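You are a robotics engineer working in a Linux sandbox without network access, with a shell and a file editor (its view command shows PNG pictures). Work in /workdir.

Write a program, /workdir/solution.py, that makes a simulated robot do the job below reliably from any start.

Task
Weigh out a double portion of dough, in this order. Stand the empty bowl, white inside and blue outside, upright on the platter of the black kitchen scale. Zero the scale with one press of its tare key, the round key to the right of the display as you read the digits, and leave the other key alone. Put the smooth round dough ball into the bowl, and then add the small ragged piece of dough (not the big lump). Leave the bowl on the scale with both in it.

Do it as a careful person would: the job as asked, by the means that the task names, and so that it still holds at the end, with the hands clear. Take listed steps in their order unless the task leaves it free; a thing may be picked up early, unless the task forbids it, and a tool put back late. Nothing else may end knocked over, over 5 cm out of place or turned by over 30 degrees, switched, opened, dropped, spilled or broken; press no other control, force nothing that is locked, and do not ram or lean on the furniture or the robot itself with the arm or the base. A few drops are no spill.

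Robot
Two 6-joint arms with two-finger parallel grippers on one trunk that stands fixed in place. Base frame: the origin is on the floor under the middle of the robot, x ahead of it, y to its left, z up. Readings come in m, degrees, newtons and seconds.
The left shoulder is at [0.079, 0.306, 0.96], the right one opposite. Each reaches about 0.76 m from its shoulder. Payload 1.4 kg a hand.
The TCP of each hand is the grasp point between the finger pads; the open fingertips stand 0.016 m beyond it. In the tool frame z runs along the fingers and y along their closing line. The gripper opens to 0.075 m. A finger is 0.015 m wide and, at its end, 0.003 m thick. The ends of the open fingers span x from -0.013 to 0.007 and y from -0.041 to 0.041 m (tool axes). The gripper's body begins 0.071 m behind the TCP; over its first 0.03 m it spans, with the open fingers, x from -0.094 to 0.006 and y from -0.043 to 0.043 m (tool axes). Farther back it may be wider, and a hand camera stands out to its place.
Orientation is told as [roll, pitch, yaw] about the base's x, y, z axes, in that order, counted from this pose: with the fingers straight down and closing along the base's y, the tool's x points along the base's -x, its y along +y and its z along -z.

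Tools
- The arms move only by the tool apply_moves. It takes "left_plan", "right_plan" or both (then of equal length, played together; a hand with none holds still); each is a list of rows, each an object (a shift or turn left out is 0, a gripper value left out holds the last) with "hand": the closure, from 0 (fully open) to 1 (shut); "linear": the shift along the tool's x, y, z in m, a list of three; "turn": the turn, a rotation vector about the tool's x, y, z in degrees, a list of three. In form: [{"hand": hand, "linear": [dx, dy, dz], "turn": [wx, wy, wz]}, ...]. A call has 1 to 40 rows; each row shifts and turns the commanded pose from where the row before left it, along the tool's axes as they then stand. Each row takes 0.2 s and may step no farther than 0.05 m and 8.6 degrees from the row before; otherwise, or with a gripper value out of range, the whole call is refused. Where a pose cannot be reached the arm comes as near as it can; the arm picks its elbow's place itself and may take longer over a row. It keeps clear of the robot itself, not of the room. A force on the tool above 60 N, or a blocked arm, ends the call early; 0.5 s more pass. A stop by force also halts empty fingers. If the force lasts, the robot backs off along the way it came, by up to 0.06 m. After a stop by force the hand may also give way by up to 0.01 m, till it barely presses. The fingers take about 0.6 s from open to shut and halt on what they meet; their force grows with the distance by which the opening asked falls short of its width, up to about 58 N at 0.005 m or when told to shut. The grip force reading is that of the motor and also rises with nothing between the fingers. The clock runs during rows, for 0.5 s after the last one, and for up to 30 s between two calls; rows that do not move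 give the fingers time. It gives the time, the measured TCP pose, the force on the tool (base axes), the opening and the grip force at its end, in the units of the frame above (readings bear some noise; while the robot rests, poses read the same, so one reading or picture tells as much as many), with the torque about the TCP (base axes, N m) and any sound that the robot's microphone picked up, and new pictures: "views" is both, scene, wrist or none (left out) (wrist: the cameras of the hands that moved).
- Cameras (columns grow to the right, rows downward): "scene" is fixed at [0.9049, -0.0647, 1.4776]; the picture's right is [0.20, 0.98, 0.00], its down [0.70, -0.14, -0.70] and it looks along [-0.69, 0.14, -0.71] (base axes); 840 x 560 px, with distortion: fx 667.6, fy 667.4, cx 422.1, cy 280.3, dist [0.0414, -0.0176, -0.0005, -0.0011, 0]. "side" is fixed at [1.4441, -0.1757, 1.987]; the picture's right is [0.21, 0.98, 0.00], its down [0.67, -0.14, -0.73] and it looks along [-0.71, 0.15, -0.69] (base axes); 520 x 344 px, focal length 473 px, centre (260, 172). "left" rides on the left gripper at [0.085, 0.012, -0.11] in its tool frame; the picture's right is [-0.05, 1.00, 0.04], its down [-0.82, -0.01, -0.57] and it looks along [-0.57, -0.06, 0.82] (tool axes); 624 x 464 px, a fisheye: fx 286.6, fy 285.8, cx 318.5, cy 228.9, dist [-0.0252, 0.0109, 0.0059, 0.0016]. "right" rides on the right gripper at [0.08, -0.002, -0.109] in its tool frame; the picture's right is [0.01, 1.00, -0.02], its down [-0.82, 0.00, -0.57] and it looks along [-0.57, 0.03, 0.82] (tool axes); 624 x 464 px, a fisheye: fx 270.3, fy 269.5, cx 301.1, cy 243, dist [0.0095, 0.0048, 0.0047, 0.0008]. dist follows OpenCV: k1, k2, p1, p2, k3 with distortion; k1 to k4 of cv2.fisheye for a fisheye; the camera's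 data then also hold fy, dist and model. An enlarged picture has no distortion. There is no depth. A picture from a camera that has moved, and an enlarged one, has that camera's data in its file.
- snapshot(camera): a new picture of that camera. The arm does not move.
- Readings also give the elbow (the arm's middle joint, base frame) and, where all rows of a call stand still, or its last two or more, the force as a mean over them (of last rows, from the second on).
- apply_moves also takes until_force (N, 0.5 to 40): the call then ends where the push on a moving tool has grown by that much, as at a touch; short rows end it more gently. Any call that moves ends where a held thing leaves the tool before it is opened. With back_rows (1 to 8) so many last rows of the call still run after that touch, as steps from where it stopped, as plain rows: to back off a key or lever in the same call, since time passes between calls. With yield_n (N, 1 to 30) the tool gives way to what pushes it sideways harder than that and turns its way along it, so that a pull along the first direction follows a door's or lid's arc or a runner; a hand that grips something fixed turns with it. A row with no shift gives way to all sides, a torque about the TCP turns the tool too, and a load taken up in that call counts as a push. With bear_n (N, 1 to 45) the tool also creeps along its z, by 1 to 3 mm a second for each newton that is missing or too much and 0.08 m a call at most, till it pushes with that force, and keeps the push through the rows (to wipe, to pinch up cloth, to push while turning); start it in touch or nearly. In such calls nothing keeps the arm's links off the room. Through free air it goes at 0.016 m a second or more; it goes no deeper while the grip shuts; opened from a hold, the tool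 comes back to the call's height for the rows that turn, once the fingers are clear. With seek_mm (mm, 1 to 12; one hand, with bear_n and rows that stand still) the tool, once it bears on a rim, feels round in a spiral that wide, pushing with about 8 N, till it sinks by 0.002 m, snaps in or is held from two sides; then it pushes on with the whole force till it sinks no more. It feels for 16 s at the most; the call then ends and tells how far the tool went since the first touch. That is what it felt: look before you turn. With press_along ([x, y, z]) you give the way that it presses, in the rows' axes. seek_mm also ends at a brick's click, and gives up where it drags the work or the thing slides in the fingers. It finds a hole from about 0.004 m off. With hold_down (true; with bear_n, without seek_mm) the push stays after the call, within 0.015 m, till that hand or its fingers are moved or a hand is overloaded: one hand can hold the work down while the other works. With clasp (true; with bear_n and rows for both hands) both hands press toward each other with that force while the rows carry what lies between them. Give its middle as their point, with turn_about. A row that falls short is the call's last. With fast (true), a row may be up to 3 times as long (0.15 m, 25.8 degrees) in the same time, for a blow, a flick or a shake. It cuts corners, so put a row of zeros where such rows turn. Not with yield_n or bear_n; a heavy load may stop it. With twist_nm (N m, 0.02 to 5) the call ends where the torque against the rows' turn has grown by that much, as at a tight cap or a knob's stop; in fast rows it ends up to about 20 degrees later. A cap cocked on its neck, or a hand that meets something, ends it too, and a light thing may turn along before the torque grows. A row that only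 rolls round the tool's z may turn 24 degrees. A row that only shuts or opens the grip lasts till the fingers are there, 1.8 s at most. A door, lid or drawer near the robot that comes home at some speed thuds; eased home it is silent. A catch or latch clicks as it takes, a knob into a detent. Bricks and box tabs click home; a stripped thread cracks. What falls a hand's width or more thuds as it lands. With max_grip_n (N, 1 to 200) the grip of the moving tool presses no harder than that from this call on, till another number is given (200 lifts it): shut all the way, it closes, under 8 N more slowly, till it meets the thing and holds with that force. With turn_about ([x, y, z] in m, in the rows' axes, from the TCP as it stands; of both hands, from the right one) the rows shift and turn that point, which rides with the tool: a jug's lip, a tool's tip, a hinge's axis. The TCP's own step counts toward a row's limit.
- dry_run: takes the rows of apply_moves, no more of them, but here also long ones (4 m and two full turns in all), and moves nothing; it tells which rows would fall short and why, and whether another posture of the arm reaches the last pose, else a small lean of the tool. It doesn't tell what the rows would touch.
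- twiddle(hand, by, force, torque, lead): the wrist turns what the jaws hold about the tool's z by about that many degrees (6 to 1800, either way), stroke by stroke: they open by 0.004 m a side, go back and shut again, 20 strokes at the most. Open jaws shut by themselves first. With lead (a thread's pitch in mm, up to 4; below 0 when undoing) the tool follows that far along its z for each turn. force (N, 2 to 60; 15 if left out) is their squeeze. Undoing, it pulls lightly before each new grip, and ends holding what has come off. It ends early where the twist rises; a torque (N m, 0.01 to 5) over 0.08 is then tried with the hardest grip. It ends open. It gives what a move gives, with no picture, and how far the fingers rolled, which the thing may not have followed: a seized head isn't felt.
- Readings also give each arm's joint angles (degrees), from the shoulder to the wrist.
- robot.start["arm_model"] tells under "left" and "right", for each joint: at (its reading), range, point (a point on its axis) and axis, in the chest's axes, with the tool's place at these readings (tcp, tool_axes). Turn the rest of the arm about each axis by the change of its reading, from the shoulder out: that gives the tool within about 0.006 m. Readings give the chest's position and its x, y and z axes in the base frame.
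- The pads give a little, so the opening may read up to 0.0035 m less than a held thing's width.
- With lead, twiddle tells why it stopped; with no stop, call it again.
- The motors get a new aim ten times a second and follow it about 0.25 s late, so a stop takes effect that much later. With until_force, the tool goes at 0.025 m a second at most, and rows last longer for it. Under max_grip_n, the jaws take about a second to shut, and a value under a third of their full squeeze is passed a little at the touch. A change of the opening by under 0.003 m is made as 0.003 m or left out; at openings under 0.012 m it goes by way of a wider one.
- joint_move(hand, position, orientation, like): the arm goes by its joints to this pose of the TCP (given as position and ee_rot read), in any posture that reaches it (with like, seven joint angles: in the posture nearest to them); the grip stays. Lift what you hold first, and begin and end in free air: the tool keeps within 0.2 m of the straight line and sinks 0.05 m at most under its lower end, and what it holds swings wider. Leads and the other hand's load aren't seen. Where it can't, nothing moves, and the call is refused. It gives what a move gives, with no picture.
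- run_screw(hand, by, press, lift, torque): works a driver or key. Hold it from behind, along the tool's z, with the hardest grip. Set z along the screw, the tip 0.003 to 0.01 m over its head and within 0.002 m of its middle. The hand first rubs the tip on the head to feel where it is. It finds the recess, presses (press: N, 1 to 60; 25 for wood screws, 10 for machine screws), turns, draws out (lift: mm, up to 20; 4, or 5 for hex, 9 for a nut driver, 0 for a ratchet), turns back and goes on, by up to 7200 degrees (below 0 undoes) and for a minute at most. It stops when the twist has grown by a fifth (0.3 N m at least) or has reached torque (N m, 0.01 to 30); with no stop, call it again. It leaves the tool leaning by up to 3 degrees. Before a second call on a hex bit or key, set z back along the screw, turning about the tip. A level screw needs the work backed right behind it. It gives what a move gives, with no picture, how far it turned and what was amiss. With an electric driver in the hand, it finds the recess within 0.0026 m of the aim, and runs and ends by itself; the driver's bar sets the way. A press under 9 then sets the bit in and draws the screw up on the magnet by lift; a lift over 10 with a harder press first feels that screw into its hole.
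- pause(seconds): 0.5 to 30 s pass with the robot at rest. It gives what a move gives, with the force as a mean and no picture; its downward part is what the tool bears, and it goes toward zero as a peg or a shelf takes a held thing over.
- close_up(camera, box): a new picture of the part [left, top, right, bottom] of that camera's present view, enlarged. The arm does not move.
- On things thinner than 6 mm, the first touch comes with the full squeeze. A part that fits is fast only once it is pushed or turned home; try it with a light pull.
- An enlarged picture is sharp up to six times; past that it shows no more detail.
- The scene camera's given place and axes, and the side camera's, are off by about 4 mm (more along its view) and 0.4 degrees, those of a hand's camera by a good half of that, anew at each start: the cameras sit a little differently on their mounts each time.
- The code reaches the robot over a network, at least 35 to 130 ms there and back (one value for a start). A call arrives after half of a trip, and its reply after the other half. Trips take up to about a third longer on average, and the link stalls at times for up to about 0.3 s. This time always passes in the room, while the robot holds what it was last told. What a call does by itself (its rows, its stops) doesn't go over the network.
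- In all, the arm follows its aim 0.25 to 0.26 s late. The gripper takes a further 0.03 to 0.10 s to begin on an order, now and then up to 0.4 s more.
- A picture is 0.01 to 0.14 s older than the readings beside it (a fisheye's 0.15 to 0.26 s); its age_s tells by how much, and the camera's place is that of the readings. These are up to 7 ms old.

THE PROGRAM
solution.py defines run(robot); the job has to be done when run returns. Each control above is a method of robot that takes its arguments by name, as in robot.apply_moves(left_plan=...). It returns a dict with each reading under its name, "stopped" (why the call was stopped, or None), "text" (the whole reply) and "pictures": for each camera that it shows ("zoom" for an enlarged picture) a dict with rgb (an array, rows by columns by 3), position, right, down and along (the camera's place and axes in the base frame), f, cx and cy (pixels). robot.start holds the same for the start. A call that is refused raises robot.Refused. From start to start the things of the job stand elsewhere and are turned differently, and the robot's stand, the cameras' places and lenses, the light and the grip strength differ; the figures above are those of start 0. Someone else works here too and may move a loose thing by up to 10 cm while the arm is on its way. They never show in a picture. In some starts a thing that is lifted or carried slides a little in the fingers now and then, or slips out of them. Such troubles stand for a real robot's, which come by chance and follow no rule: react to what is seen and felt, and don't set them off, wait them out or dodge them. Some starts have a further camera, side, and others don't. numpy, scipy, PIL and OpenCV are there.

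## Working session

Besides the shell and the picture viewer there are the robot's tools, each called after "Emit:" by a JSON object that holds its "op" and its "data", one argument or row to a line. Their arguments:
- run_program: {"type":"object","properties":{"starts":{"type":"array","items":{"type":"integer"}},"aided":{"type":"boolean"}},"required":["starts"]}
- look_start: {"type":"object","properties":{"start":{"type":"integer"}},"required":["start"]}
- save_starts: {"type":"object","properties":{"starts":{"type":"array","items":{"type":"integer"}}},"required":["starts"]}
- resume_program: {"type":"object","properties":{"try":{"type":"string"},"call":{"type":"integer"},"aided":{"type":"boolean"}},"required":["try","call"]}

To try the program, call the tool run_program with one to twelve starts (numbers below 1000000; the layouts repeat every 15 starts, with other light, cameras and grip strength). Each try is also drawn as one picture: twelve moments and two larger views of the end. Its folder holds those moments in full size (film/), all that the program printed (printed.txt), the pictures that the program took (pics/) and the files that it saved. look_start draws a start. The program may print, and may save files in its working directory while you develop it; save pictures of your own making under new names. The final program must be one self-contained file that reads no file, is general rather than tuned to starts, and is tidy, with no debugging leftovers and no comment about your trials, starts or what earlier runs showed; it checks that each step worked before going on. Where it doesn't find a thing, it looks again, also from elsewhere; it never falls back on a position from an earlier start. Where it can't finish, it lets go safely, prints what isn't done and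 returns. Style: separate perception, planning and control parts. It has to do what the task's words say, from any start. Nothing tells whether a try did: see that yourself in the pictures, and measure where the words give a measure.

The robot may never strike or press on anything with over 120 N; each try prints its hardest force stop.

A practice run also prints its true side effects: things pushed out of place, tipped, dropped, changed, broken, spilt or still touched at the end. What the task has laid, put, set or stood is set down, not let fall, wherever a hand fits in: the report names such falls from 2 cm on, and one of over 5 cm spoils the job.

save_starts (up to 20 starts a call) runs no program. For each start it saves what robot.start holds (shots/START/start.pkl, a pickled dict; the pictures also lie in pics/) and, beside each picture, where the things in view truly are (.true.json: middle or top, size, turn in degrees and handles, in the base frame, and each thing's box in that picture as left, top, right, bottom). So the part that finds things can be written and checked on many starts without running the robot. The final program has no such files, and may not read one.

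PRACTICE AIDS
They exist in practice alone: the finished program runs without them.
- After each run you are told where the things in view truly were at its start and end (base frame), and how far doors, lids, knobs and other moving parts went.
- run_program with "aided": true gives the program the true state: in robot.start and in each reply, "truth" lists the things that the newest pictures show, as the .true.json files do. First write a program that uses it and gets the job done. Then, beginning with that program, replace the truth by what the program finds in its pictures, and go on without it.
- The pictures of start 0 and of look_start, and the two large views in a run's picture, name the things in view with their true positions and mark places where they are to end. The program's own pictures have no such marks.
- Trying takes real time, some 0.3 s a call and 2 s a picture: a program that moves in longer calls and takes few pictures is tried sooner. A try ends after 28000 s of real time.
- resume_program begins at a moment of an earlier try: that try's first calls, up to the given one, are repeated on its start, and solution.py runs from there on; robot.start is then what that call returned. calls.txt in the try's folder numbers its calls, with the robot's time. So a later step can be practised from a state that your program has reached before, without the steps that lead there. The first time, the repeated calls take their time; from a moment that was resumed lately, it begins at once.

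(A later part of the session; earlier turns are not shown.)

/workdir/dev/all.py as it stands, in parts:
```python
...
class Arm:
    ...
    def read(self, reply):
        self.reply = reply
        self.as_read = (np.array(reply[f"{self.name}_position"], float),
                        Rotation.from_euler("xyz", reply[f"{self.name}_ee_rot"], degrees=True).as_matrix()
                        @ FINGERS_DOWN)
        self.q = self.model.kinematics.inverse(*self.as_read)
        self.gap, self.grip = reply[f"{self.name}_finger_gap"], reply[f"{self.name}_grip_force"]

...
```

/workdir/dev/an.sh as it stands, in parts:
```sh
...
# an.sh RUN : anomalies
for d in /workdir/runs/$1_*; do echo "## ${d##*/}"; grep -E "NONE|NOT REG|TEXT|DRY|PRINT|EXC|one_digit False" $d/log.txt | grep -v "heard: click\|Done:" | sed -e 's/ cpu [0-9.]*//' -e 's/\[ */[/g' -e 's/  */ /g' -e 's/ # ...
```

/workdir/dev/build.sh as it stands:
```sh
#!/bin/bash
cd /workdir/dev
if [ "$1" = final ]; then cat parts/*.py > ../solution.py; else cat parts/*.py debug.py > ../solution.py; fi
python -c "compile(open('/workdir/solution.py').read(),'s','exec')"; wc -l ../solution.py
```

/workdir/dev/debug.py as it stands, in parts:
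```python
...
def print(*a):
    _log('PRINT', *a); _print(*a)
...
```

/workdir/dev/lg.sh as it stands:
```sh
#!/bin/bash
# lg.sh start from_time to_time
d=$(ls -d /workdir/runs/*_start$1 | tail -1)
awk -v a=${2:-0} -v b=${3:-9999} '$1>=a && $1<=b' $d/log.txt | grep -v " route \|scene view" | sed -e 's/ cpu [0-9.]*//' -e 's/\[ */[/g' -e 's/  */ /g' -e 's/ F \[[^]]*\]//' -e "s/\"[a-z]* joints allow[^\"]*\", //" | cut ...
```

Emit:
{"op": "run_program", "data": {
  "starts": [94,95,96,97,98,99,100,101,102,103,104,105]
}}

```text
start 94: the program ran to its end; ended at 226 s after 181 calls; force stops 0; side effects: none; picture: runs/046_start94/film.png
truly, at the start (base frame, m): cereal bowl middle [0.565, -0.116, 0.746], turned 129.0 degrees; scale platter top [0.442, 0.05, 0.74], turned -139.0 degrees; tare key middle [0.338, 0.097, 0.733], slid to -0.0 (shut 0.0, open 0.002); dough ball middle [0.221, 0.201, 0.725]; torn dough piece middle [0.297, 0.266, 0.72]; power key middle [0.409, 0.159, 0.733], slid to -0.0 (shut 0.0, open 0.002); kitchen scale middle [0.422, 0.073, 0.726], turned -139.0 degrees; dough lump middle [0.459, 0.495, 0.738]; dough tray middle [0.487, 0.478, 0.72], turned 134.0 degrees
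truly, at the end (base frame, m): cereal bowl middle [0.441, 0.051, 0.774], turned 150.0 degrees; scale platter top [0.442, 0.05, 0.74], turned -139.0 degrees; tare key middle [0.338, 0.097, 0.733], slid to -0.0 (shut 0.0, open 0.002); dough ball middle [0.436, 0.04, 0.758]; torn dough piece middle [0.464, 0.046, 0.758]; dough lump middle [0.459, 0.495, 0.738]; dough tray middle [0.487, 0.478, 0.72], turned 134.0 degrees; power key middle [0.409, 0.159, 0.733], slid to -0.0 (shut 0.0, open 0.002); kitchen scale middle [0.422, 0.073, 0.726], turned -139.0 degrees
truly, parts that move: tare key slides from 0 (shut) to 2 (open) mm: -0 at the start, -0 to 1.5 on the way, -0 at the end; power key slides from 0 (shut) to 2 (open) mm: -0 at the start, -0 to -0 on the way, -0 at the end
Done: the bowl stands on the zeroed scale with both portions of dough in it.

start 95: the program ran to its end; ended at 224 s after 180 calls; force stops 0; side effects: none; picture: runs/046_start95/film.png
truly, at the start (base frame, m): cereal bowl middle [0.481, -0.076, 0.758], turned -134.0 degrees; scale platter top [0.375, 0.173, 0.751], turned -129.0 degrees; tare key middle [0.265, 0.201, 0.744], slid to -0.0 (shut 0.0, open 0.002); dough ball middle [0.176, 0.33, 0.736]; torn dough piece middle [0.258, 0.386, 0.731]; power key middle [0.324, 0.275, 0.744], slid to -0.0 (shut 0.0, open 0.002); kitchen scale middle [0.352, 0.192, 0.737], turned -129.0 degrees; dough lump middle [0.445, 0.595, 0.749]
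truly, at the end (base frame, m): cereal bowl middle [0.379, 0.169, 0.785], turned -86.0 degrees; scale platter top [0.377, 0.173, 0.751], turned -129.0 degrees; tare key middle [0.267, 0.201, 0.744], slid to -0.0 (shut 0.0, open 0.002); dough ball middle [0.387, 0.161, 0.772]; torn dough piece middle [0.389, 0.201, 0.774]; power key middle [0.326, 0.274, 0.744], slid to -0.0 (shut 0.0, open 0.002); kitchen scale middle [0.354, 0.192, 0.737], turned -129.0 degrees; dough lump middle [0.445, 0.595, 0.749]; dough tray middle [0.471, 0.575, 0.732], turned 127.0 degrees
truly, parts that move: tare key slides from 0 (shut) to 2 (open) mm: -0 at the start, -0 to 1.5 on the way, -0 at the end; power key slides from 0 (shut) to 2 (open) mm: -0 at the start, -0 to -0 on the way, -0 at the end
Done: the bowl stands on the zeroed scale with both portions of dough in it.

start 96: the program ran to its end; ended at 216 s after 154 calls; force stops 0; side effects: none; picture: runs/046_start96/film.png
truly, at the start (base frame, m): cereal bowl middle [0.522, -0.174, 0.752], turned 125.0 degrees; scale platter top [0.351, 0.112, 0.745], turned -130.0 degrees; tare key middle [0.242, 0.143, 0.739], slid to -0.0 (shut 0.0, open 0.002); dough ball middle [0.156, 0.272, 0.73]; torn dough piece middle [0.238, 0.328, 0.725]; power key middle [0.302, 0.215, 0.739], slid to -0.0 (shut 0.0, open 0.002); kitchen scale middle [0.328, 0.132, 0.732], turned -130.0 degrees; dough lump middle [0.425, 0.537, 0.744]; dough tray middle [0.45, 0.517, 0.726], turned 127.0 degrees
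truly, at the end (base frame, m): cereal bowl middle [0.348, 0.115, 0.779], turned 172.0 degrees; scale platter top [0.351, 0.112, 0.745], turned -130.0 degrees; tare key middle [0.242, 0.143, 0.739], slid to -0.0 (shut 0.0, open 0.002); dough ball middle [0.349, 0.096, 0.764]; torn dough piece middle [0.367, 0.13, 0.764]; power key middle [0.302, 0.215, 0.739], slid to -0.0 (shut 0.0, open 0.002); dough lump middle [0.425, 0.537, 0.744]; dough tray middle [0.45, 0.517, 0.726], turned 127.0 degrees; kitchen scale middle [0.328, 0.132, 0.732], turned -130.0 degrees
truly, parts that move: tare key slides from 0 (shut) to 2 (open) mm: -0 at the start, -0 to 1.5 on the way, -0 at the end; power key slides from 0 (shut) to 2 (open) mm: -0 at the start, -0 to -0 on the way, -0 at the end
Done: the bowl stands on the zeroed scale with both portions of dough in it.

start 97: the program ran to its end; ended at 229 s after 168 calls; force stops 0; side effects: none; picture: runs/046_start97/film.png
truly, at the start (base frame, m): cereal bowl middle [0.564, -0.14, 0.749], turned 152.0 degrees; scale platter top [0.387, 0.107, 0.743], turned -129.0 degrees; tare key middle [0.277, 0.135, 0.736], slid to -0.0 (shut 0.0, open 0.002); dough ball middle [0.172, 0.234, 0.728]; torn dough piece middle [0.243, 0.303, 0.723]; power key middle [0.336, 0.208, 0.736], slid to -0.0 (shut 0.0, open 0.002); kitchen scale middle [0.364, 0.126, 0.729], turned -129.0 degrees; dough lump middle [0.393, 0.54, 0.741]; dough tray middle [0.421, 0.525, 0.724], turned 137.0 degrees
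truly, at the end (base frame, m): cereal bowl middle [0.389, 0.109, 0.777], turned -175.0 degrees; scale platter top [0.387, 0.107, 0.743], turned -129.0 degrees; tare key middle [0.277, 0.135, 0.736], slid to -0.0 (shut 0.0, open 0.002); dough ball middle [0.395, 0.1, 0.764]; torn dough piece middle [0.386, 0.133, 0.762]; power key middle [0.336, 0.208, 0.736], slid to -0.0 (shut 0.0, open 0.002); dough lump middle [0.393, 0.54, 0.741]; dough tray middle [0.421, 0.525, 0.724], turned 137.0 degrees; kitchen scale middle [0.364, 0.126, 0.729], turned -129.0 degrees
truly, parts that move: tare key slides from 0 (shut) to 2 (open) mm: -0 at the start, -0 to 1.5 on the way, -0 at the end; power key slides from 0 (shut) to 2 (open) mm: -0 at the start, -0 to -0 on the way, -0 at the end
Done: the bowl stands on the zeroed scale with both portions of dough in it.

start 98: the program ran to its end; ended at 232 s after 180 calls; force stops 0; side effects: none; picture: runs/046_start98/film.png
truly, at the start (base frame, m): cereal bowl middle [0.548, -0.136, 0.756], turned 110.0 degrees; scale platter top [0.399, 0.109, 0.75], turned -146.0 degrees; tare key middle [0.303, 0.168, 0.743], slid to -0.0 (shut 0.0, open 0.002); dough ball middle [0.205, 0.264, 0.735]; torn dough piece middle [0.285, 0.323, 0.73]; power key middle [0.381, 0.221, 0.743], slid to -0.0 (shut 0.0, open 0.002); kitchen scale middle [0.383, 0.134, 0.736], turned -146.0 degrees
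truly, at the end (base frame, m): cereal bowl middle [0.398, 0.106, 0.784], turned 144.0 degrees; scale platter top [0.399, 0.109, 0.75], turned -146.0 degrees; tare key middle [0.303, 0.168, 0.743], slid to -0.0 (shut 0.0, open 0.002); dough ball middle [0.405, 0.093, 0.771]; torn dough piece middle [0.411, 0.127, 0.769]; power key middle [0.381, 0.221, 0.743], slid to -0.0 (shut 0.0, open 0.002); dough lump middle [0.465, 0.538, 0.748]; dough tray middle [0.491, 0.519, 0.73], turned 129.0 degrees; kitchen scale middle [0.383, 0.134, 0.736], turned -146.0 degrees
truly, parts that move: tare key slides from 0 (shut) to 2 (open) mm: -0 at the start, -0 to 1.5 on the way, -0 at the end; power key slides from 0 (shut) to 2 (open) mm: -0 at the start, -0 to -0 on the way, -0 at the end
Done: the bowl stands on the zeroed scale with both portions of dough in it.

start 99: the program ran to its end; ended at 229 s after 180 calls; force stops 0; side effects: none; picture: runs/046_start99/film.png
truly, at the start (base frame, m): cereal bowl middle [0.262, -0.304, 0.744], turned 97.0 degrees; scale platter top [0.339, -0.097, 0.738], turned -171.0 degrees; tare key middle [0.277, -0.002, 0.731], slid to -0.0 (shut 0.0, open 0.002); dough ball middle [0.279, 0.142, 0.723]; torn dough piece middle [0.378, 0.139, 0.718]; power key middle [0.37, 0.012, 0.731], slid to -0.0 (shut 0.0, open 0.002); kitchen scale middle [0.334, -0.068, 0.724], turned -171.0 degrees
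truly, at the end (base frame, m): cereal bowl middle [0.339, -0.101, 0.772], turned 101.0 degrees; scale platter top [0.339, -0.097, 0.738], turned -171.0 degrees; tare key middle [0.277, -0.002, 0.731], slid to -0.0 (shut 0.0, open 0.002); dough ball middle [0.34, -0.11, 0.758]; torn dough piece middle [0.368, -0.091, 0.761]; kitchen scale middle [0.334, -0.068, 0.724], turned -171.0 degrees; ball tray middle [0.661, -0.318, 0.718], turned 93.0 degrees; power key middle [0.37, 0.012, 0.731], slid to -0.0 (shut 0.0, open 0.002)
truly, parts that move: tare key slides from 0 (shut) to 2 (open) mm: -0 at the start, -0 to 1.4 on the way, -0 at the end; power key slides from 0 (shut) to 2 (open) mm: -0 at the start, -0 to -0 on the way, -0 at the end
Done: the bowl stands on the zeroed scale with both portions of dough in it.

start 100: the program ran to its end; ended at 251 s after 189 calls; force stops 0; side effects: none; picture: runs/046_start100/film.png
truly, at the start (base frame, m): cereal bowl middle [0.358, -0.356, 0.75], turned -165.0 degrees; scale platter top [0.332, -0.094, 0.744], turned 175.0 degrees; tare key middle [0.294, 0.013, 0.737], slid to -0.0 (shut 0.0, open 0.002); dough ball middle [0.264, 0.154, 0.728]; torn dough piece middle [0.363, 0.155, 0.724]; power key middle [0.388, 0.005, 0.737], slid to -0.0 (shut 0.0, open 0.002); kitchen scale middle [0.334, -0.064, 0.73], turned 175.0 degrees
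truly, at the end (base frame, m): cereal bowl middle [0.325, -0.097, 0.778], turned -151.0 degrees; scale platter top [0.332, -0.094, 0.744], turned 175.0 degrees; tare key middle [0.294, 0.013, 0.737], slid to -0.0 (shut 0.0, open 0.002); dough ball middle [0.335, -0.104, 0.765]; torn dough piece middle [0.297, -0.096, 0.764]; kitchen scale middle [0.334, -0.064, 0.73], turned 175.0 degrees; dough lump middle [0.635, 0.225, 0.742]; ball tray middle [0.669, -0.286, 0.724], turned 96.0 degrees; power key middle [0.388, 0.005, 0.737], slid to -0.0 (shut 0.0, open 0.002)
truly, parts that move: tare key slides from 0 (shut) to 2 (open) mm: -0 at the start, -0 to 1.4 on the way, -0 at the end; power key slides from 0 (shut) to 2 (open) mm: -0 at the start, -0 to -0 on the way, -0 at the end
Done: the bowl stands on the zeroed scale with both portions of dough in it.

start 101: the program ran to its end; ended at 220 s after 161 calls; force stops 0; side effects: none; picture: runs/046_start101/film.png
truly, at the start (base frame, m): cereal bowl middle [0.488, -0.06, 0.759], turned 51.0 degrees; scale platter top [0.341, 0.231, 0.753], turned -144.0 degrees; tare key middle [0.243, 0.288, 0.746], slid to -0.0 (shut 0.0, open 0.002); dough ball middle [0.149, 0.39, 0.738]; torn dough piece middle [0.23, 0.448, 0.733]; power key middle [0.319, 0.343, 0.746], slid to -0.0 (shut 0.0, open 0.002); kitchen scale middle [0.324, 0.256, 0.739], turned -144.0 degrees; dough lump middle [0.413, 0.661, 0.751]; dough tray middle [0.439, 0.642, 0.733], turned 128.0 degrees
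truly, at the end (base frame, m): cereal bowl middle [0.341, 0.232, 0.787], turned 109.0 degrees; scale platter top [0.342, 0.231, 0.753], turned -144.0 degrees; tare key middle [0.243, 0.288, 0.746], slid to -0.0 (shut 0.0, open 0.002); dough ball middle [0.351, 0.238, 0.773]; torn dough piece middle [0.337, 0.207, 0.773]; power key middle [0.319, 0.343, 0.746], slid to -0.0 (shut 0.0, open 0.002); kitchen scale middle [0.324, 0.256, 0.739], turned -144.0 degrees; dough lump middle [0.413, 0.661, 0.751]; dough tray middle [0.439, 0.642, 0.733], turned 128.0 degrees
truly, parts that move: tare key slides from 0 (shut) to 2 (open) mm: -0 at the start, -0 to 1.3 on the way, -0 at the end; power key slides from 0 (shut) to 2 (open) mm: -0 at the start, -0 to -0 on the way, -0 at the end
Done: the bowl stands on the zeroed scale with both portions of dough in it.

start 102: the program ran to its end; ended at 204 s after 149 calls; force stops 0; side effects: none; picture: runs/046_start102/film.png
truly, at the start (base frame, m): cereal bowl middle [0.547, 0.019, 0.76], turned 168.0 degrees; scale platter top [0.37, 0.191, 0.754], turned -137.0 degrees; tare key middle [0.265, 0.234, 0.747], slid to -0.0 (shut 0.0, open 0.002); dough ball middle [0.147, 0.316, 0.738]; torn dough piece middle [0.218, 0.386, 0.734]; power key middle [0.334, 0.299, 0.747], slid to -0.0 (shut 0.0, open 0.002); kitchen scale middle [0.35, 0.213, 0.74], turned -137.0 degrees; dough lump middle [0.364, 0.625, 0.752]; dough tray middle [0.392, 0.61, 0.734], turned 138.0 degrees
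truly, at the end (base frame, m): cereal bowl middle [0.373, 0.19, 0.788], turned -152.0 degrees; scale platter top [0.37, 0.191, 0.754], turned -137.0 degrees; tare key middle [0.265, 0.234, 0.747], slid to -0.0 (shut 0.0, open 0.002); dough ball middle [0.379, 0.186, 0.774]; torn dough piece middle [0.358, 0.209, 0.773]; power key middle [0.334, 0.299, 0.747], slid to -0.0 (shut 0.0, open 0.002); kitchen scale middle [0.35, 0.213, 0.74], turned -137.0 degrees; dough lump middle [0.364, 0.625, 0.752]; dough tray middle [0.392, 0.61, 0.734], turned 138.0 degrees
truly, parts that move: tare key slides from 0 (shut) to 2 (open) mm: -0 at the start, -0 to 1.5 on the way, -0 at the end; power key slides from 0 (shut) to 2 (open) mm: -0 at the start, -0 to -0 on the way, -0 at the end
Done: the bowl stands on the zeroed scale with both portions of dough in it.

start 103: the program ran to its end; ended at 239 s after 172 calls; force stops 0; side effects: none; picture: runs/046_start103/film.png
truly, at the start (base frame, m): cereal bowl middle [0.571, -0.117, 0.744], turned -122.0 degrees; scale platter top [0.388, 0.101, 0.738], turned -131.0 degrees; tare key middle [0.279, 0.134, 0.731], slid to -0.0 (shut 0.0, open 0.002); dough ball middle [0.182, 0.246, 0.722]; torn dough piece middle [0.259, 0.309, 0.718]; power key middle [0.341, 0.205, 0.731], slid to -0.0 (shut 0.0, open 0.002); kitchen scale middle [0.365, 0.121, 0.724], turned -131.0 degrees; dough lump middle [0.429, 0.532, 0.736]; dough tray middle [0.456, 0.515, 0.718], turned 132.0 degrees
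truly, at the end (base frame, m): cereal bowl middle [0.387, 0.099, 0.772], turned -93.0 degrees; scale platter top [0.388, 0.101, 0.738], turned -131.0 degrees; tare key middle [0.279, 0.134, 0.731], slid to -0.0 (shut 0.0, open 0.002); dough ball middle [0.396, 0.091, 0.758]; torn dough piece middle [0.373, 0.113, 0.755]; power key middle [0.341, 0.205, 0.731], slid to -0.0 (shut 0.0, open 0.002); dough lump middle [0.429, 0.532, 0.736]; dough tray middle [0.456, 0.515, 0.718], turned 132.0 degrees; kitchen scale middle [0.365, 0.121, 0.724], turned -131.0 degrees
truly, parts that move: tare key slides from 0 (shut) to 2 (open) mm: -0 at the start, -0 to 1.5 on the way, -0 at the end; power key slides from 0 (shut) to 2 (open) mm: -0 at the start, -0 to -0 on the way, -0 at the end
Done: the bowl stands on the zeroed scale with both portions of dough in it.

start 104: the program ran to its end; ended at 245 s after 170 calls; force stops 0; side effects: none; picture: runs/046_start104/film.png
truly, at the start (base frame, m): cereal bowl middle [0.435, -0.041, 0.747], turned -70.0 degrees; scale platter top [0.33, 0.13, 0.74], turned -154.0 degrees; tare key middle [0.243, 0.203, 0.734], slid to -0.0 (shut 0.0, open 0.002); dough ball middle [0.136, 0.281, 0.725]; torn dough piece middle [0.215, 0.342, 0.72]; power key middle [0.328, 0.244, 0.734], slid to -0.0 (shut 0.0, open 0.002); dough lump middle [0.39, 0.561, 0.739]; dough tray middle [0.416, 0.542, 0.721], turned 130.0 degrees; kitchen scale middle [0.317, 0.157, 0.727], turned -154.0 degrees
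truly, at the end (base frame, m): cereal bowl middle [0.333, 0.131, 0.774], turned -83.0 degrees; scale platter top [0.33, 0.13, 0.74], turned -154.0 degrees; tare key middle [0.243, 0.203, 0.734], slid to -0.0 (shut 0.0, open 0.002); dough ball middle [0.337, 0.132, 0.76]; torn dough piece middle [0.323, 0.113, 0.767]; power key middle [0.328, 0.244, 0.734], slid to -0.0 (shut 0.0, open 0.002); dough lump middle [0.39, 0.561, 0.739]; dough tray middle [0.416, 0.542, 0.721], turned 130.0 degrees; kitchen scale middle [0.317, 0.157, 0.727], turned -154.0 degrees
truly, parts that move: tare key slides from 0 (shut) to 2 (open) mm: -0 at the start, -0 to 1.5 on the way, -0 at the end; power key slides from 0 (shut) to 2 (open) mm: -0 at the start, -0 to -0 on the way, -0 at the end
Done: the bowl stands on the zeroed scale with both portions of dough in it.

start 105: the program ran to its end; ended at 170 s after 155 calls; force stops 0; side effects: none; picture: runs/046_start105/film.png
truly, at the start (base frame, m): cereal bowl middle [0.435, -0.046, 0.754], turned 123.0 degrees; scale platter top [0.288, 0.179, 0.748], turned -136.0 degrees; tare key middle [0.183, 0.221, 0.741], slid to -0.0 (shut 0.0, open 0.002); dough ball middle [0.09, 0.335, 0.733]; torn dough piece middle [0.171, 0.392, 0.728]; power key middle [0.251, 0.286, 0.741], slid to -0.0 (shut 0.0, open 0.002); kitchen scale middle [0.268, 0.201, 0.734], turned -136.0 degrees; dough lump middle [0.356, 0.603, 0.746]; dough tray middle [0.382, 0.583, 0.729], turned 128.0 degrees
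truly, at the end (base frame, m): cereal bowl middle [0.316, 0.18, 0.782], turned -158.0 degrees; scale platter top [0.288, 0.179, 0.748], turned -136.0 degrees; tare key middle [0.183, 0.221, 0.741], slid to -0.0 (shut 0.0, open 0.002); dough ball middle [0.09, 0.335, 0.733]; torn dough piece middle [0.171, 0.392, 0.728]; power key middle [0.251, 0.286, 0.741], slid to -0.0 (shut 0.0, open 0.002); kitchen scale middle [0.268, 0.201, 0.734], turned -136.0 degrees; dough lump middle [0.356, 0.603, 0.746]; dough tray middle [0.382, 0.583, 0.729], turned 128.0 degrees
truly, parts that move: tare key slides from 0 (shut) to 2 (open) mm: -0 at the start, -0 to -0 on the way, -0 at the end; power key slides from 0 (shut) to 2 (open) mm: -0 at the start, -0 to -0 on the way, -0 at the end
Trouble: the bowl doesn't stand in the middle of the platter.
Trouble: the bowl doesn't stand in the middle of the platter.
Trouble: the bowl doesn't stand in the middle of the platter.
Trouble: the bowl doesn't stand in the middle of the platter.
Trouble: the bowl doesn't stand in the middle of the platter.
Trouble: the bowl doesn't stand in the middle of the platter.
Trouble: the bowl doesn't stand in the middle of the platter.
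Not done: zeroing the scale; putting the dough ball into the bowl; adding the ragged piece of dough.
```

```bash
cd /workdir/dev; ./build.sh
```

```text
1919 ../solution.py
```

Emit:
{"op": "run_program", "data": {
  "starts": [105],
  "aided": true
}}

```text
start 105: the program ran to its end; ended at 197 s after 132 calls; force stops 0; side effects: none; picture: runs/047_start105/film.png
truly, at the start (base frame, m): cereal bowl middle [0.435, -0.046, 0.754], turned 123.0 degrees; scale platter top [0.288, 0.179, 0.748], turned -136.0 degrees; tare key middle [0.183, 0.221, 0.741], slid to -0.0 (shut 0.0, open 0.002); dough ball middle [0.09, 0.335, 0.733]; torn dough piece middle [0.171, 0.392, 0.728]; power key middle [0.251, 0.286, 0.741], slid to -0.0 (shut 0.0, open 0.002); kitchen scale middle [0.268, 0.201, 0.734], turned -136.0 degrees; dough lump middle [0.356, 0.603, 0.746]; dough tray middle [0.382, 0.583, 0.729], turned 128.0 degrees
truly, at the end (base frame, m): cereal bowl middle [0.287, 0.176, 0.782], turned -149.0 degrees; scale platter top [0.288, 0.179, 0.748], turned -136.0 degrees; dough ball middle [0.09, 0.335, 0.733]; torn dough piece middle [0.171, 0.392, 0.728]; power key middle [0.251, 0.286, 0.741], slid to -0.0 (shut 0.0, open 0.002); kitchen scale middle [0.268, 0.201, 0.734], turned -136.0 degrees; dough lump middle [0.356, 0.603, 0.746]; dough tray middle [0.382, 0.583, 0.729], turned 128.0 degrees
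truly, parts that move: tare key slides from 0 (shut) to 2 (open) mm: -0 at the start, -0 to 1.5 on the way, -0 at the end; power key slides from 0 (shut) to 2 (open) mm: -0 at the start, -0 to -0 on the way, -0 at the end
Trouble: there is no room for the hand to take the dough ball.
Trouble: there is no room for the hand to take the dough ball.
Trouble: there is no room for the hand to take the dough ball.
Not done: putting the dough ball into the bowl; adding the ragged piece of dough.
```

View /workdir/runs/046_start105/film.png

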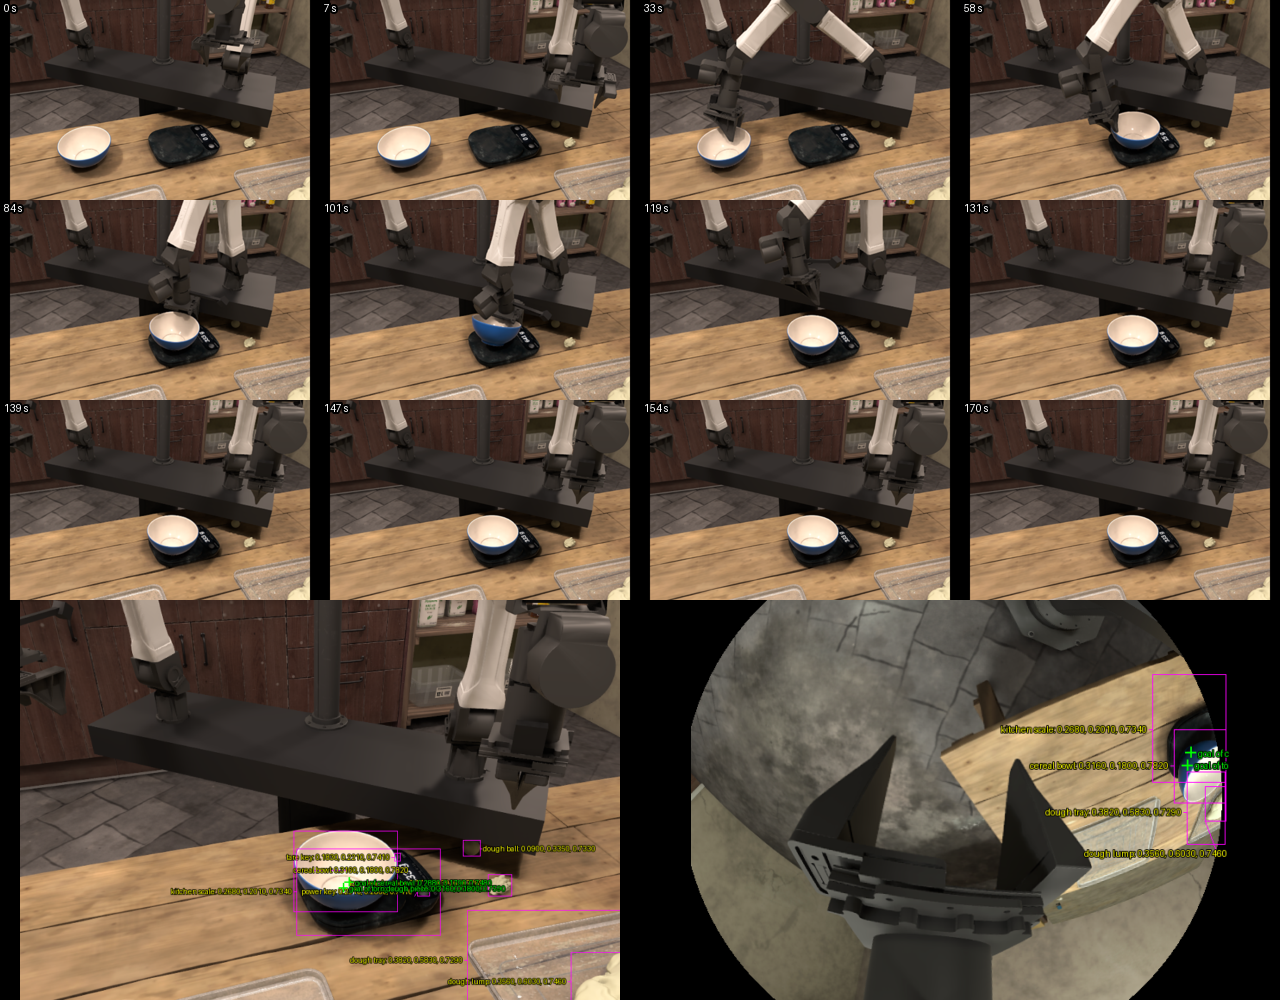

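```bash
cd /workdir/runs/046_start105; ls pics | grep png | tr '\n' ' '; awk '{printf "%s:%s:%s ", $1,$2,substr($4,1,3)}' calls.txt; echo; cat pics/$(ls pics | grep left.json | tail -1); ls film
```

```text
000_left.png 000_right.png 000_scene.png 000_side.png 001_left.png 006_scene.png 007_scene.png 012_left.png 018_left.png 031_left.png 043_left.png 066_left.png 070_left.png 075_left.png 127_left.png 131_scene.png 132_scene.png 135_left.png 139_scene.png 140_scene.png 143_left.png 147_scene.png 148_scene.png 151_left.png 155_scene.png 156_scene.png 159_left.png 162_scene.png 163_scene.png 166_left.png 169_scene.png 170_scene.png 173_left.png 1:1.1:app 2:4.4:joi 3:4.5:dry 4:6.3:app 5:6.3:sna 6:6.5:sna 7:7.5:app 8:9.2:dry 9:14.6:app 10:15.3:app 11:17.1:dry 12:25.6:app 13:25.7:dry 14:27.7:app 15:28.4:app 16:30.4:dry 17:33.2:app 18:34.3:app 19:35.3:app 20:35.4:dry 21:36.6:app 22:36.7:dry 23:37.9:app 24:37.9:dry 25:38.7:app 26:39.5:app 27:42.4:dry 28:43.6:app 29:43.7:dry 30:44.9:app 31:44.9:dry 32:46.1:app 33:46.1:dry 34:47.3:app 35:47.4:dry 36:48.3:app 37:49.1:app 38:52.5:dry 39:53.6:app 40:53.7:dry 41:54.9:app 42:54.9:dry 43:56.1:app 44:56.1:dry 45:57.3:app 46:57.4:dry 47:58.4:app 48:58.4:dry 49:59.4:app 50:59.4:dry 51:60.2:app 52:60.3:dry 53:61.4:app 54:62.4:app 55:62.5:dry 56:64.8:app 57:65.6:app 58:68.0:dry 59:71.4:app 60:72.2:app 61:74.2:app 62:76.2:dry 63:84.1:app 64:84.8:app 65:87.4:dry 66:90.0:app 67:90.1:dry 68:91.4:app 69:91.5:dry 70:92.8:app 71:92.9:dry 72:94.3:app 73:94.3:dry 74:95.5:app 75:95.6:dry 76:96.3:app 77:96.4:dry 78:97.2:app 79:97.2:dry 80:98.0:app 81:98.1:dry 82:98.8:app 83:98.9:dry 84:99.7:app 85:99.7:dry 86:100.5:app 87:100.6:dry 88:101.3:app 89:101.4:dry 90:102.2:app 91:102.2:dry 92:103.0:app 93:103.1:dry 94:103.8:app 95:103.9:dry 96:104.7:app 97:104.7:dry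 98:105.5:app 99:105.5:dry 100:106.3:app 101:106.4:dry 102:107.2:app 103:107.2:dry 104:108.0:app 105:108.0:dry 106:108.8:app 107:108.9:dry 108:110.5:app 109:112.6:dry 110:118.0:app 111:118.8:app 112:119.8:dry 113:123.8:app 114:123.9:sna 115:124.0:sna 116:125.3:dry 117:127.3:app 118:128.1:app 119:129.2:dry 120:131.1:app 121:131.2:sna 122:131.3:sna 123:132.6:dry 124:134.8:app 125:135.6:app 126:136.7:dry 127:138.8:app 128:138.9:sna 129:139.0:sna 130:140.3:dry 131:142.5:app 132:143.2:app 133:144.3:dry 134:146.5:app 135:146.6:sna 136:146.7:sna 137:148.0:dry 138:150.2:app 139:150.9:app 140:152.0:dry 141:154.2:app 142:154.2:sna 143:154.3:sna 144:155.5:dry 145:157.7:app 146:158.6:app 147:159.6:dry 148:161.8:app 149:161.9:sna 150:162.0:sna 151:163.3:dry 152:165.7:app 153:166.4:app 154:167.5:dry 155:169.8:app 
{"position": [0.2892, 0.1957, 1.0209], "right": [-0.5185, 0.853, 0.0597], "down": [0.8151, 0.4719, 0.3361], "along": [0.2586, 0.2229, -0.94], "f": 294.3, "cx": 295.2, "cy": 227.8, "fy": 293.4, "dist": [-0.0196, 0.0236, 0.0005, 0.0013], "model": "fisheye", "age_s": 0.197}00_0s.png
01_7s.png
02_33s.png
03_58s.png
04_84s.png
05_101s.png
06_119s.png
07_131s.png
08_139s.png
09_147s.png
10_154s.png
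11_170s.png
```

```bash
cd /workdir/dev; ./lg.sh 105 40 115 | cut -c1-150 | grep -v "sink\|key tare"
```

```text
 40.3 #25 truth moved cereal bowl [0.435, -0.045, 0.776] 2
 41.1 #26 look 3 left NOT REGISTERED area 0.003 jump [0. 0. 0.] tcp [375.7 -64. 72.9]
 41.1 #26 held [443.2 -48.5 806.5] [0.011 0.001 1. ] ([2.6, -4.6, 4.8], [0.035, -0.035, 0.999], 1.0)
 41.1 #26 plan set the bowl down [-53 16 129 35 -25 -22] ypr [-33 -13 21] clear [60 40 83 38 74 184 113 77 135 117]
 45.1 #28 truth moved cereal bowl [0.419, -0.023, 0.772] 4
 46.3 #30 truth moved cereal bowl [0.39, 0.023, 0.787] 4
 47.5 #32 truth moved cereal bowl [0.355, 0.075, 0.798] 3
 48.8 #34 truth moved cereal bowl [0.317, 0.125, 0.806] 3
 50.0 #36 truth moved cereal bowl [0.278, 0.175, 0.809] 3
 50.0 #36 arrived [1.7 -3.5 0.9] gap 0.0135 57.4
 50.8 #37 look 4 left ok area 0.010 jump [-1.7 -1. -1.2] tcp [248.3 118.6 103. ]
 50.8 #37 held [289. 176.5 841.9] [0.004 0.024 1. ] ([-0.1, 0.5, -0.6], [0.02, 0.033, 0.999], 1.0)
 50.8 #37 find scale hand NONE
 50.8 #38 find scale scene [185. 223.1 737.9] err [2. 2.1 -3.1] score 1.90
 50.8 #38 plan set the bowl down [-41 37 103 56 -24 -60] ypr [14 -13 22] clear [36 41 127 14 56 174 84 67 110 81]
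 54.7 #40 truth moved cereal bowl [0.275, 0.177, 0.807] 3
 55.9 #42 truth moved cereal bowl [0.278, 0.176, 0.808] 3
 57.1 #44 truth moved cereal bowl [0.281, 0.176, 0.809] 3
 58.4 #46 truth moved cereal bowl [0.284, 0.176, 0.81] 2
 59.6 #48 truth moved cereal bowl [0.287, 0.175, 0.811] 2
 60.8 #50 truth moved cereal bowl [0.287, 0.175, 0.805] 2
 62.1 #52 truth moved cereal bowl [0.286, 0.176, 0.783] 2
 62.1 #52 arrived [-1.1 -0.8 0.2] gap 0.0135 58.4
 63.9 #56 == release
 66.1 #59 grip 0.0304 0.1
 69.3 #62 look 5 left ok area 0.063 jump [-0. 1.6 -5.3] tcp [299.9 103.5 131.2]
 69.3 #62 find bowl hand [288.2 177.8 811.9] err [1.2 1.8 29.9] score 1.00
 69.3 #62 == readings
 69.3 #62 plan look [-16 24 103 67 6 -35] ypr [21 12 0] clear [146 142 155 124 149 63 258 162 247 190 50]
 75.4 #64 arrived [0.8 0.1 -0.1] gap 0.0304 0.0
 76.2 #65 look 6 left ok area 0.100 jump [0.2 3. -1.6] tcp [307.4 181.6 160.8]
 76.2 #65 find bowl hand [287.2 176.3 811.9] err [0.2 0.3 29.9] score 1.00
 76.2 #65 find scale hand [183. 222.3 737.9] err [-0. 1.3 -3.1] score 1.90
 76.2 #65 find bowl hand [287.2 176.3 811.9] err [0.2 0.3 29.9] score 1.00
 76.2 #65 contents 0 [287.2 176.3 767.4]
 76.2 #65 == tare
 76.2 #65 == press_key
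 78.2 #66 grip 0.0 40.6
 78.2 #66 plan press the key [0 29 141 35 17 -44] ypr [48 26 3] clear [27 35 77 5 19 5 94 23 33 51 84]
 85.1 #68 arrived [-1.8 0.2 0.5] gap 0.0 40.7
 85.8 #69 look 7 left ok area 0.014 jump [1.8 0.8 -1. ] tcp [183.8 230.3 62.5]
 85.8 #69 find scale hand NONE
 85.8 #70 find scale scene [184.6 223.5 737.9] err [1.6 2.5 -3.1] score 1.90
 85.8 #70 plan press the key [11 30 147 32 23 -67] ypr [89 28 17] clear [26 24 71 4 26 8 61 14 14 39 69]
 95.8 #72 arrived [-0.5 0.1 -1.2] gap 0.0 40.6
 97.7 #76 TEXT ['heard: click']
 99.8 #80 == readings
 99.8 #80 plan look [8 10 126 58 20 -63] ypr [74 22 0] clear [141 130 144 119 118 43 195 146 215 172 75]
106.7 #82 arrived [2.6 0.9 0.2] gap 0.0 40.5
107.4 #83 look 8 left ok area 0.044 jump [-0.3 1.6 0.8] tcp [284.7 242.5 158.6]
107.4 #83 find bowl hand [287.6 175.9 811.9] err [0.6 -0.1 29.9] score 1.00
107.4 #83 find scale hand [183.4 222.3 737.9] err [0.4 1.3 -3.1] score 1.90
107.4 #83 find bowl hand [287.6 175.9 811.9] err [0.6 -0.1 29.9] score 1.00
107.4 #83 contents 0 [287.6 175.9 767.4]
107.4 #83 one_digit True
107.4 #83 == add_dough ball
107.4 #83 == search ball
107.4 #84 find ball scene NONE
107.4 #84 plan look [21 24 111 51 5 -69] ypr [91 5 0] clear [102 183 225 127 142 123 194 163 330 154 93]
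112.0 #86 arrived [-0.9 -1.8 1.9] gap 0.0 40.2
112.7 #87 look 9 left ok area 0.061 jump [-2. -0.9 -1.1] tcp [360.9 366.7 119.5]
112.7 #87 find ball hand NONE
112.7 #87 plan look [75 15 109 63 1 -29] ypr [105 3 0] clear [158 124 123 294 308 311 210 312 202 212 61]
```

```bash
cd /workdir/runs/046_start105; python - <<'E'
from PIL import Image
fs=['pics/070_left.png','pics/075_left.png','film/04_84s.png','film/05_101s.png']
W=Image.new('RGB',(1280,940))
for i,f in enumerate(fs):
    im=Image.open(f).convert('RGB'); print(im.size)
    if 'film' in f: w,h=im.size; im=im.crop((w*.35,h*.3,w*.85,h*.88))
    W.paste(im.resize((640,470)),(i%2*640,i//2*470))
W.save('/workdir/view/a.png')
E
cat pics/070_left.json; echo; cat pics/075_left.json; echo; cd ../047_start105; ls pics | grep left.json | tr '\n' ' '
```

```text
(624, 464)
(624, 464)
(640, 400)
(640, 400)
{"position": [0.2617, 0.1922, 1.0164], "right": [-0.364, 0.9288, 0.0695], "down": [0.853, 0.3025, 0.4254], "along": [0.374, 0.2141, -0.9023], "f": 294.3, "cx": 295.2, "cy": 227.8, "fy": 293.4, "dist": [-0.0196, 0.0236, 0.0005, 0.0013], "model": "fisheye", "age_s": 0.196}
{"position": [0.2387, 0.3043, 0.8877], "right": [0.9277, -0.1423, -0.3451], "down": [0.1029, -0.7912, 0.6029], "along": [-0.3587, -0.5948, -0.7193], "f": 294.3, "cx": 295.2, "cy": 227.8, "fy": 293.4, "dist": [-0.0196, 0.0236, 0.0005, 0.0013], "model": "fisheye", "age_s": 0.178}
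000_left.json 001_left.json 012_left.json 018_left.json 031_left.json 043_left.json 070_left.json 075_left.json 080_left.json 096_left.json 101_left.json 105_left.json 109_left.json 113_left.json 117_left.json 122_left.json 131_left.json 136_left.json 145_left.json 150_left.json 153_left.json 
```

View /workdir/view/a.png

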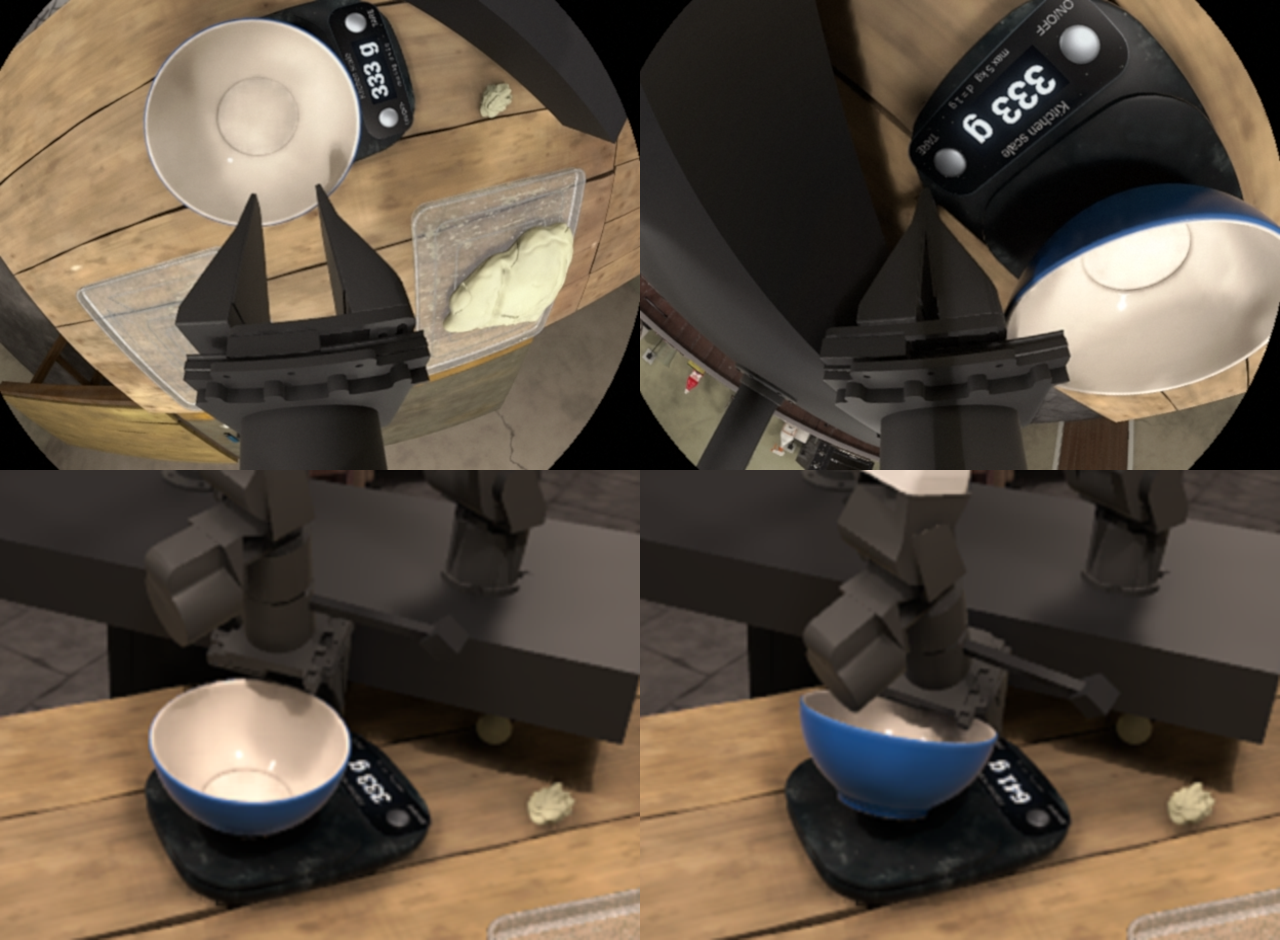

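```bash
cd /workdir/dev; cat > t_k1.py <<'E'
import glob,re,os,numpy as np,collections
S=collections.defaultdict(list); D=[]
for d in sorted(glob.glob('/workdir/runs/0[234]*')):
    if not os.path.exists(d+'/log.txt') or int(os.path.basename(d)[:3])<28: continue
    L=open(d+'/log.txt').read().split('\n'); P=[i for i,l in enumerate(L) if 'plan press the key' in l]
    if not P: continue
    st=int(d.split('start')[-1]); cl=L[P[-1]].split('clear [')[1].split(']')[0].split(); S[st%15].append(int(cl[5]))
    z=[]
    for l in L[P[-1]:]:
        if '==' in l: break
        if ' sink ' in l: z.append((float(l.split('[')[1].split(']')[0].split()[2]),float(l.split()[3])))
    D.append((round(z[0][0]-z[-1][0],1),len(z),z[-1][1],st))
for k in sorted(S): print(k,sorted(S[k]))
print(sorted(D)[-12:]); print(sorted(D,key=lambda d:d[1])[-8:])
E
python t_k1.py
```

```text
Traceback (most recent call last):
  File "/workdir/dev/t_k1.py", line 12, in <module>
    D.append((round(z[0][0]-z[-1][0],1),len(z),z[-1][1],st))
                    ~^^^
IndexError: list index out of range
```

```bash
cd /workdir/dev; sed -i 's/^    D.append/    if z: D.append/' t_k1.py; python t_k1.py; grep -n "def parts" -A16 t_col.py
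```

```text
0 [8, 11, 11, 12]
1 [21, 22, 23, 23, 23, 24, 24, 24, 24, 27]
2 [22, 22, 23, 23, 23, 24, 25, 25, 26, 27]
3 [17, 18, 19, 20, 20, 20, 21, 21, 21]
4 [22, 22, 22, 23, 24, 24, 25, 25]
5 [18, 21, 23, 23, 23, 24, 24, 25]
6 [18, 18, 18, 18, 19, 19, 21]
7 [19, 19, 20, 24, 24, 24, 24, 26, 27]
8 [22, 22, 23, 23, 24, 24, 25, 25]
9 [19, 21, 21, 21, 21, 22, 23, 23]
10 [22, 23, 23, 24, 24, 24, 34]
11 [17, 18, 18, 20, 22]
12 [18, 19, 21, 22, 23]
13 [18, 18, 19, 19, 22, 26]
14 [11, 18, 21, 21, 21, 21, 21, 23, 23, 24, 24, 24, 24]
[(7.2, 6, 2.5, 52), (7.3, 6, 3.4, 22), (7.5, 6, 0.0, 68), (7.5, 13, 17.7, 84), (7.6, 8, 7.1, 28), (7.7, 7, 3.6, 80), (8.2, 6, 1.8, 51), (8.4, 6, 2.9, 57), (8.6, 6, 0.0, 4012), (8.8, 7, 3.0, 4042), (9.3, 9, 7.3, 39), (11.9, 14, 15.7, 91)]
[(2.1, 8, 12.8, 24), (7.6, 8, 7.1, 28), (4.7, 8, 10.0, 31), (5.9, 8, 7.6, 85), (9.3, 9, 7.3, 39), (3.0, 9, 13.6, 49), (7.5, 13, 17.7, 84), (11.9, 14, 15.7, 91)]
10:def parts(gap=.075):
11-    cc=cp-cR[:,2]*.011; root=np.array([-.044,0,cc[2]]); d=cc-root; L=np.linalg.norm(d); d/=L
12-    F=[]
13-    for s in (-1,1):
14-        rings=[[(x,s*(gap/2+y),z) for x,y in ((x0,0),(.007,0),(.007,t),(x0,t))] for z,x0,t in ((.016,-.005,.003),(-.012,-.028,.009),(-.05,-.075,.026),(-.062,-.09,.026))]
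15-        for a,b in zip(rings,rings[1:]):
16-            F+=[seg(a[i],b[i]) for i in range(4)]
17-        for a in rings: F+=[seg(a[i],a[i-1]) for i in range(4)]
18-    return dict(cube=box(cc,np.full(3,.011),cR),strut=box((cc+root)/2,np.array([L/2,.005,.005]),np.c_[d,np.cross([0,0,1],d),[0,0,1]]),
19-      plate=box(np.array([-.044,0,-.078]),np.array([.05,.043,.007])),finger=np.concatenate(F),
20-      motor=np.concatenate([seg([-.044+.029*np.cos(t),.029*np.sin(t),-.085],[-.044+.029*np.cos(t),.029*np.sin(t),-.195]) for t in np.arange(24)*np.pi/12]))
21-lo=np.array([-.08,-.43,.8]);hi=np.array([.16,.43,.86])
22-def sd(X):
23-    d=np.maximum(lo-X,X-hi); return np.linalg.norm(np.maximum(d,0),axis=-1)+np.minimum(d.max(-1),0)
24-if __name__=='__main__':
25-  Pt=parts(); res={}; import collections
26-  print(collections.Counter(re.sub(r'-?[\d.]+','#',o[3])[:110] for o in out))
```

```bash
cd /workdir/dev; for s in 84 91; do d=$(ls -d ../runs/*_start$s | tail -1); grep -A24 "plan press the key" $d/log.txt | tail -25 | grep -v "route\|scene view" | sed -e 's/ cpu [0-9.]*//' -e 's/\[ */[/g' -e 's/  */ /g' | cut -c1-130; done
```

```text
 78.9 #73 plan press the key [-55 34 114 24 14 79] ypr [-137 -15 4] clear [27 31 122 5 76 23 118 115 60 49 88 95]
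 82.9 #77 arrived [0.6 -1.8 -0.5] F [-1.5, 1.9, 1.1] gap 0.0 38.6
 83.8 #79 sink 1.2 [278.9 -5.2 755.6] [0.1, 0.9, 2.4]
 84.8 #81 sink 0.0 [277.9 -4.7 752.4] [0.1, -1.3, 0.4]
 85.7 #83 sink 0.0 [278.5 -4.4 751.1] [0.0, 0.3, 1.8]
 86.6 #85 sink 2.2 [278.3 -4.9 750.6] [-0.7, -0.4, 2.5]
 87.5 #87 sink 3.9 [278.3 -4.7 750.3] [-1.5, 2.1, 4.2]
 88.4 #89 sink 5.7 [278.5 -4.6 750.1] [-1.5, 1.0, 4.8]
 89.3 #91 sink 7.5 [278.7 -4.5 749.9] [-0.1, -1.0, 6.9]
 90.2 #93 sink 9.6 [278.4 -5.1 750. ] [-1.3, 3.2, 7.7]
 91.2 #95 sink 11.4 [278.4 -5.1 749.8] [-3.2, 4.3, 9.6]
 92.0 #97 sink 0.0 [278.5 -5. 749. ] [-2.0, 4.7, 12.1]
 93.0 #99 sink 14.3 [278.5 -5. 748.7] [-3.3, 5.4, 13.4]
 93.9 #101 TEXT ["left joints allow a turn about the tool's z of: [30.0, -210.0]", 'heard: click']
 93.9 #101 sink 16.1 [278.3 -4.8 748.5] [-3.4, 3.8, 14.1]
 94.8 #103 sink 17.7 [278.2 -5. 748.1] [-3.2, 6.2, 13.9]
 96.5 #105 == readings
 96.5 #105 plan look [-71 31 90 57 -10 89] ypr [-162 10 0] clear [151 52 89 129 160 54 219 241 178 103 198 66]
102.4 #107 arrived [0.7 0.1 -2.1] F [-1.3, 3.2, -1.3] gap 0.0 38.0
103.2 #108 look 8 left ok area 0.115 jump [-0.9 -0. -1.5] tcp [266.6 -52.1 164.4]
103.2 #108 find bowl hand [341. -100.7 808.1] err score 1.00
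103.2 #108 find scale hand [278. -4.2 734.1] err score 2.02
103.2 #108 find bowl hand [341. -100.8 808.1] err score 1.00
 87.3 #70 plan press the key [-42 28 127 19 8 -95] ypr [52 7 -5] clear [27 38 120 5 72 22 82 96 58 79 77 56]
 92.3 #76 arrived [0.1 -0.3 1.2] F [1.9, -0.9, -2.9] gap 0.0 39.2
 93.3 #78 sink 1.6 [261.7 32.6 767.6] [0.0, 0.4, 2.0]
 94.2 #80 sink 0.0 [261.7 32.5 765.8] [0.8, 0.6, 1.8]
 95.0 #82 sink 0.0 [261.9 32.2 764.2] [-0.3, 0.8, 2.7]
 95.9 #84 sink 0.0 [262.2 32.4 760.6] [0.4, 0.5, 1.3]
 96.7 #86 sink 0.0 [261.8 32.5 758.6] [0.2, -0.8, 2.1]
 97.5 #88 sink 2.2 [261.8 32.3 758.2] [0.1, 0.6, 3.0]
 98.4 #90 sink 3.9 [261.9 32.1 757.9] [-0.2, 0.9, 4.4]
 99.2 #92 sink 5.7 [262. 32.2 757.7] [-1.5, 2.8, 6.5]
100.0 #94 sink 7.5 [261.8 32. 757.5] [-2.4, 3.1, 8.2]
100.8 #96 sink 9.3 [261.9 32.1 757.4] [-2.0, 3.8, 9.4]
101.7 #98 sink 10.8 [261.8 32.4 756.9] [-2.4, 3.8, 12.1]
102.5 #100 sink 12.6 [261.8 32.5 756.7] [-0.7, 4.1, 12.9]
103.3 #102 TEXT ["left joints allow a turn about the tool's z of: [40.0, -20.0]", 'heard: click']
103.3 #102 sink 14.2 [261.9 32.5 756.2] [-1.8, 4.4, 13.6]
104.2 #104 sink 15.7 [261.9 32.5 755.7] [-2.7, 6.6, 16.4]
105.6 #106 == readings
105.6 #106 plan look [-35 22 103 54 17 -92] ypr [56 15 0] clear [155 134 183 133 130 60 194 188 169 257 195 64]
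110.8 #108 arrived [-1.6 -0.4 -2.1] F [-4.7, 2.8, -0.6] gap 0.0 38.8
111.6 #109 look 9 left ok area 0.102 jump [-2.1 -0.1 -0.9] tcp [296.7 20.4 168.4]
111.6 #109 find bowl hand [288.1 -73.6 818.9] err score 1.00
111.6 #109 find scale hand [263.6 33.4 744.9] err score 1.93
```

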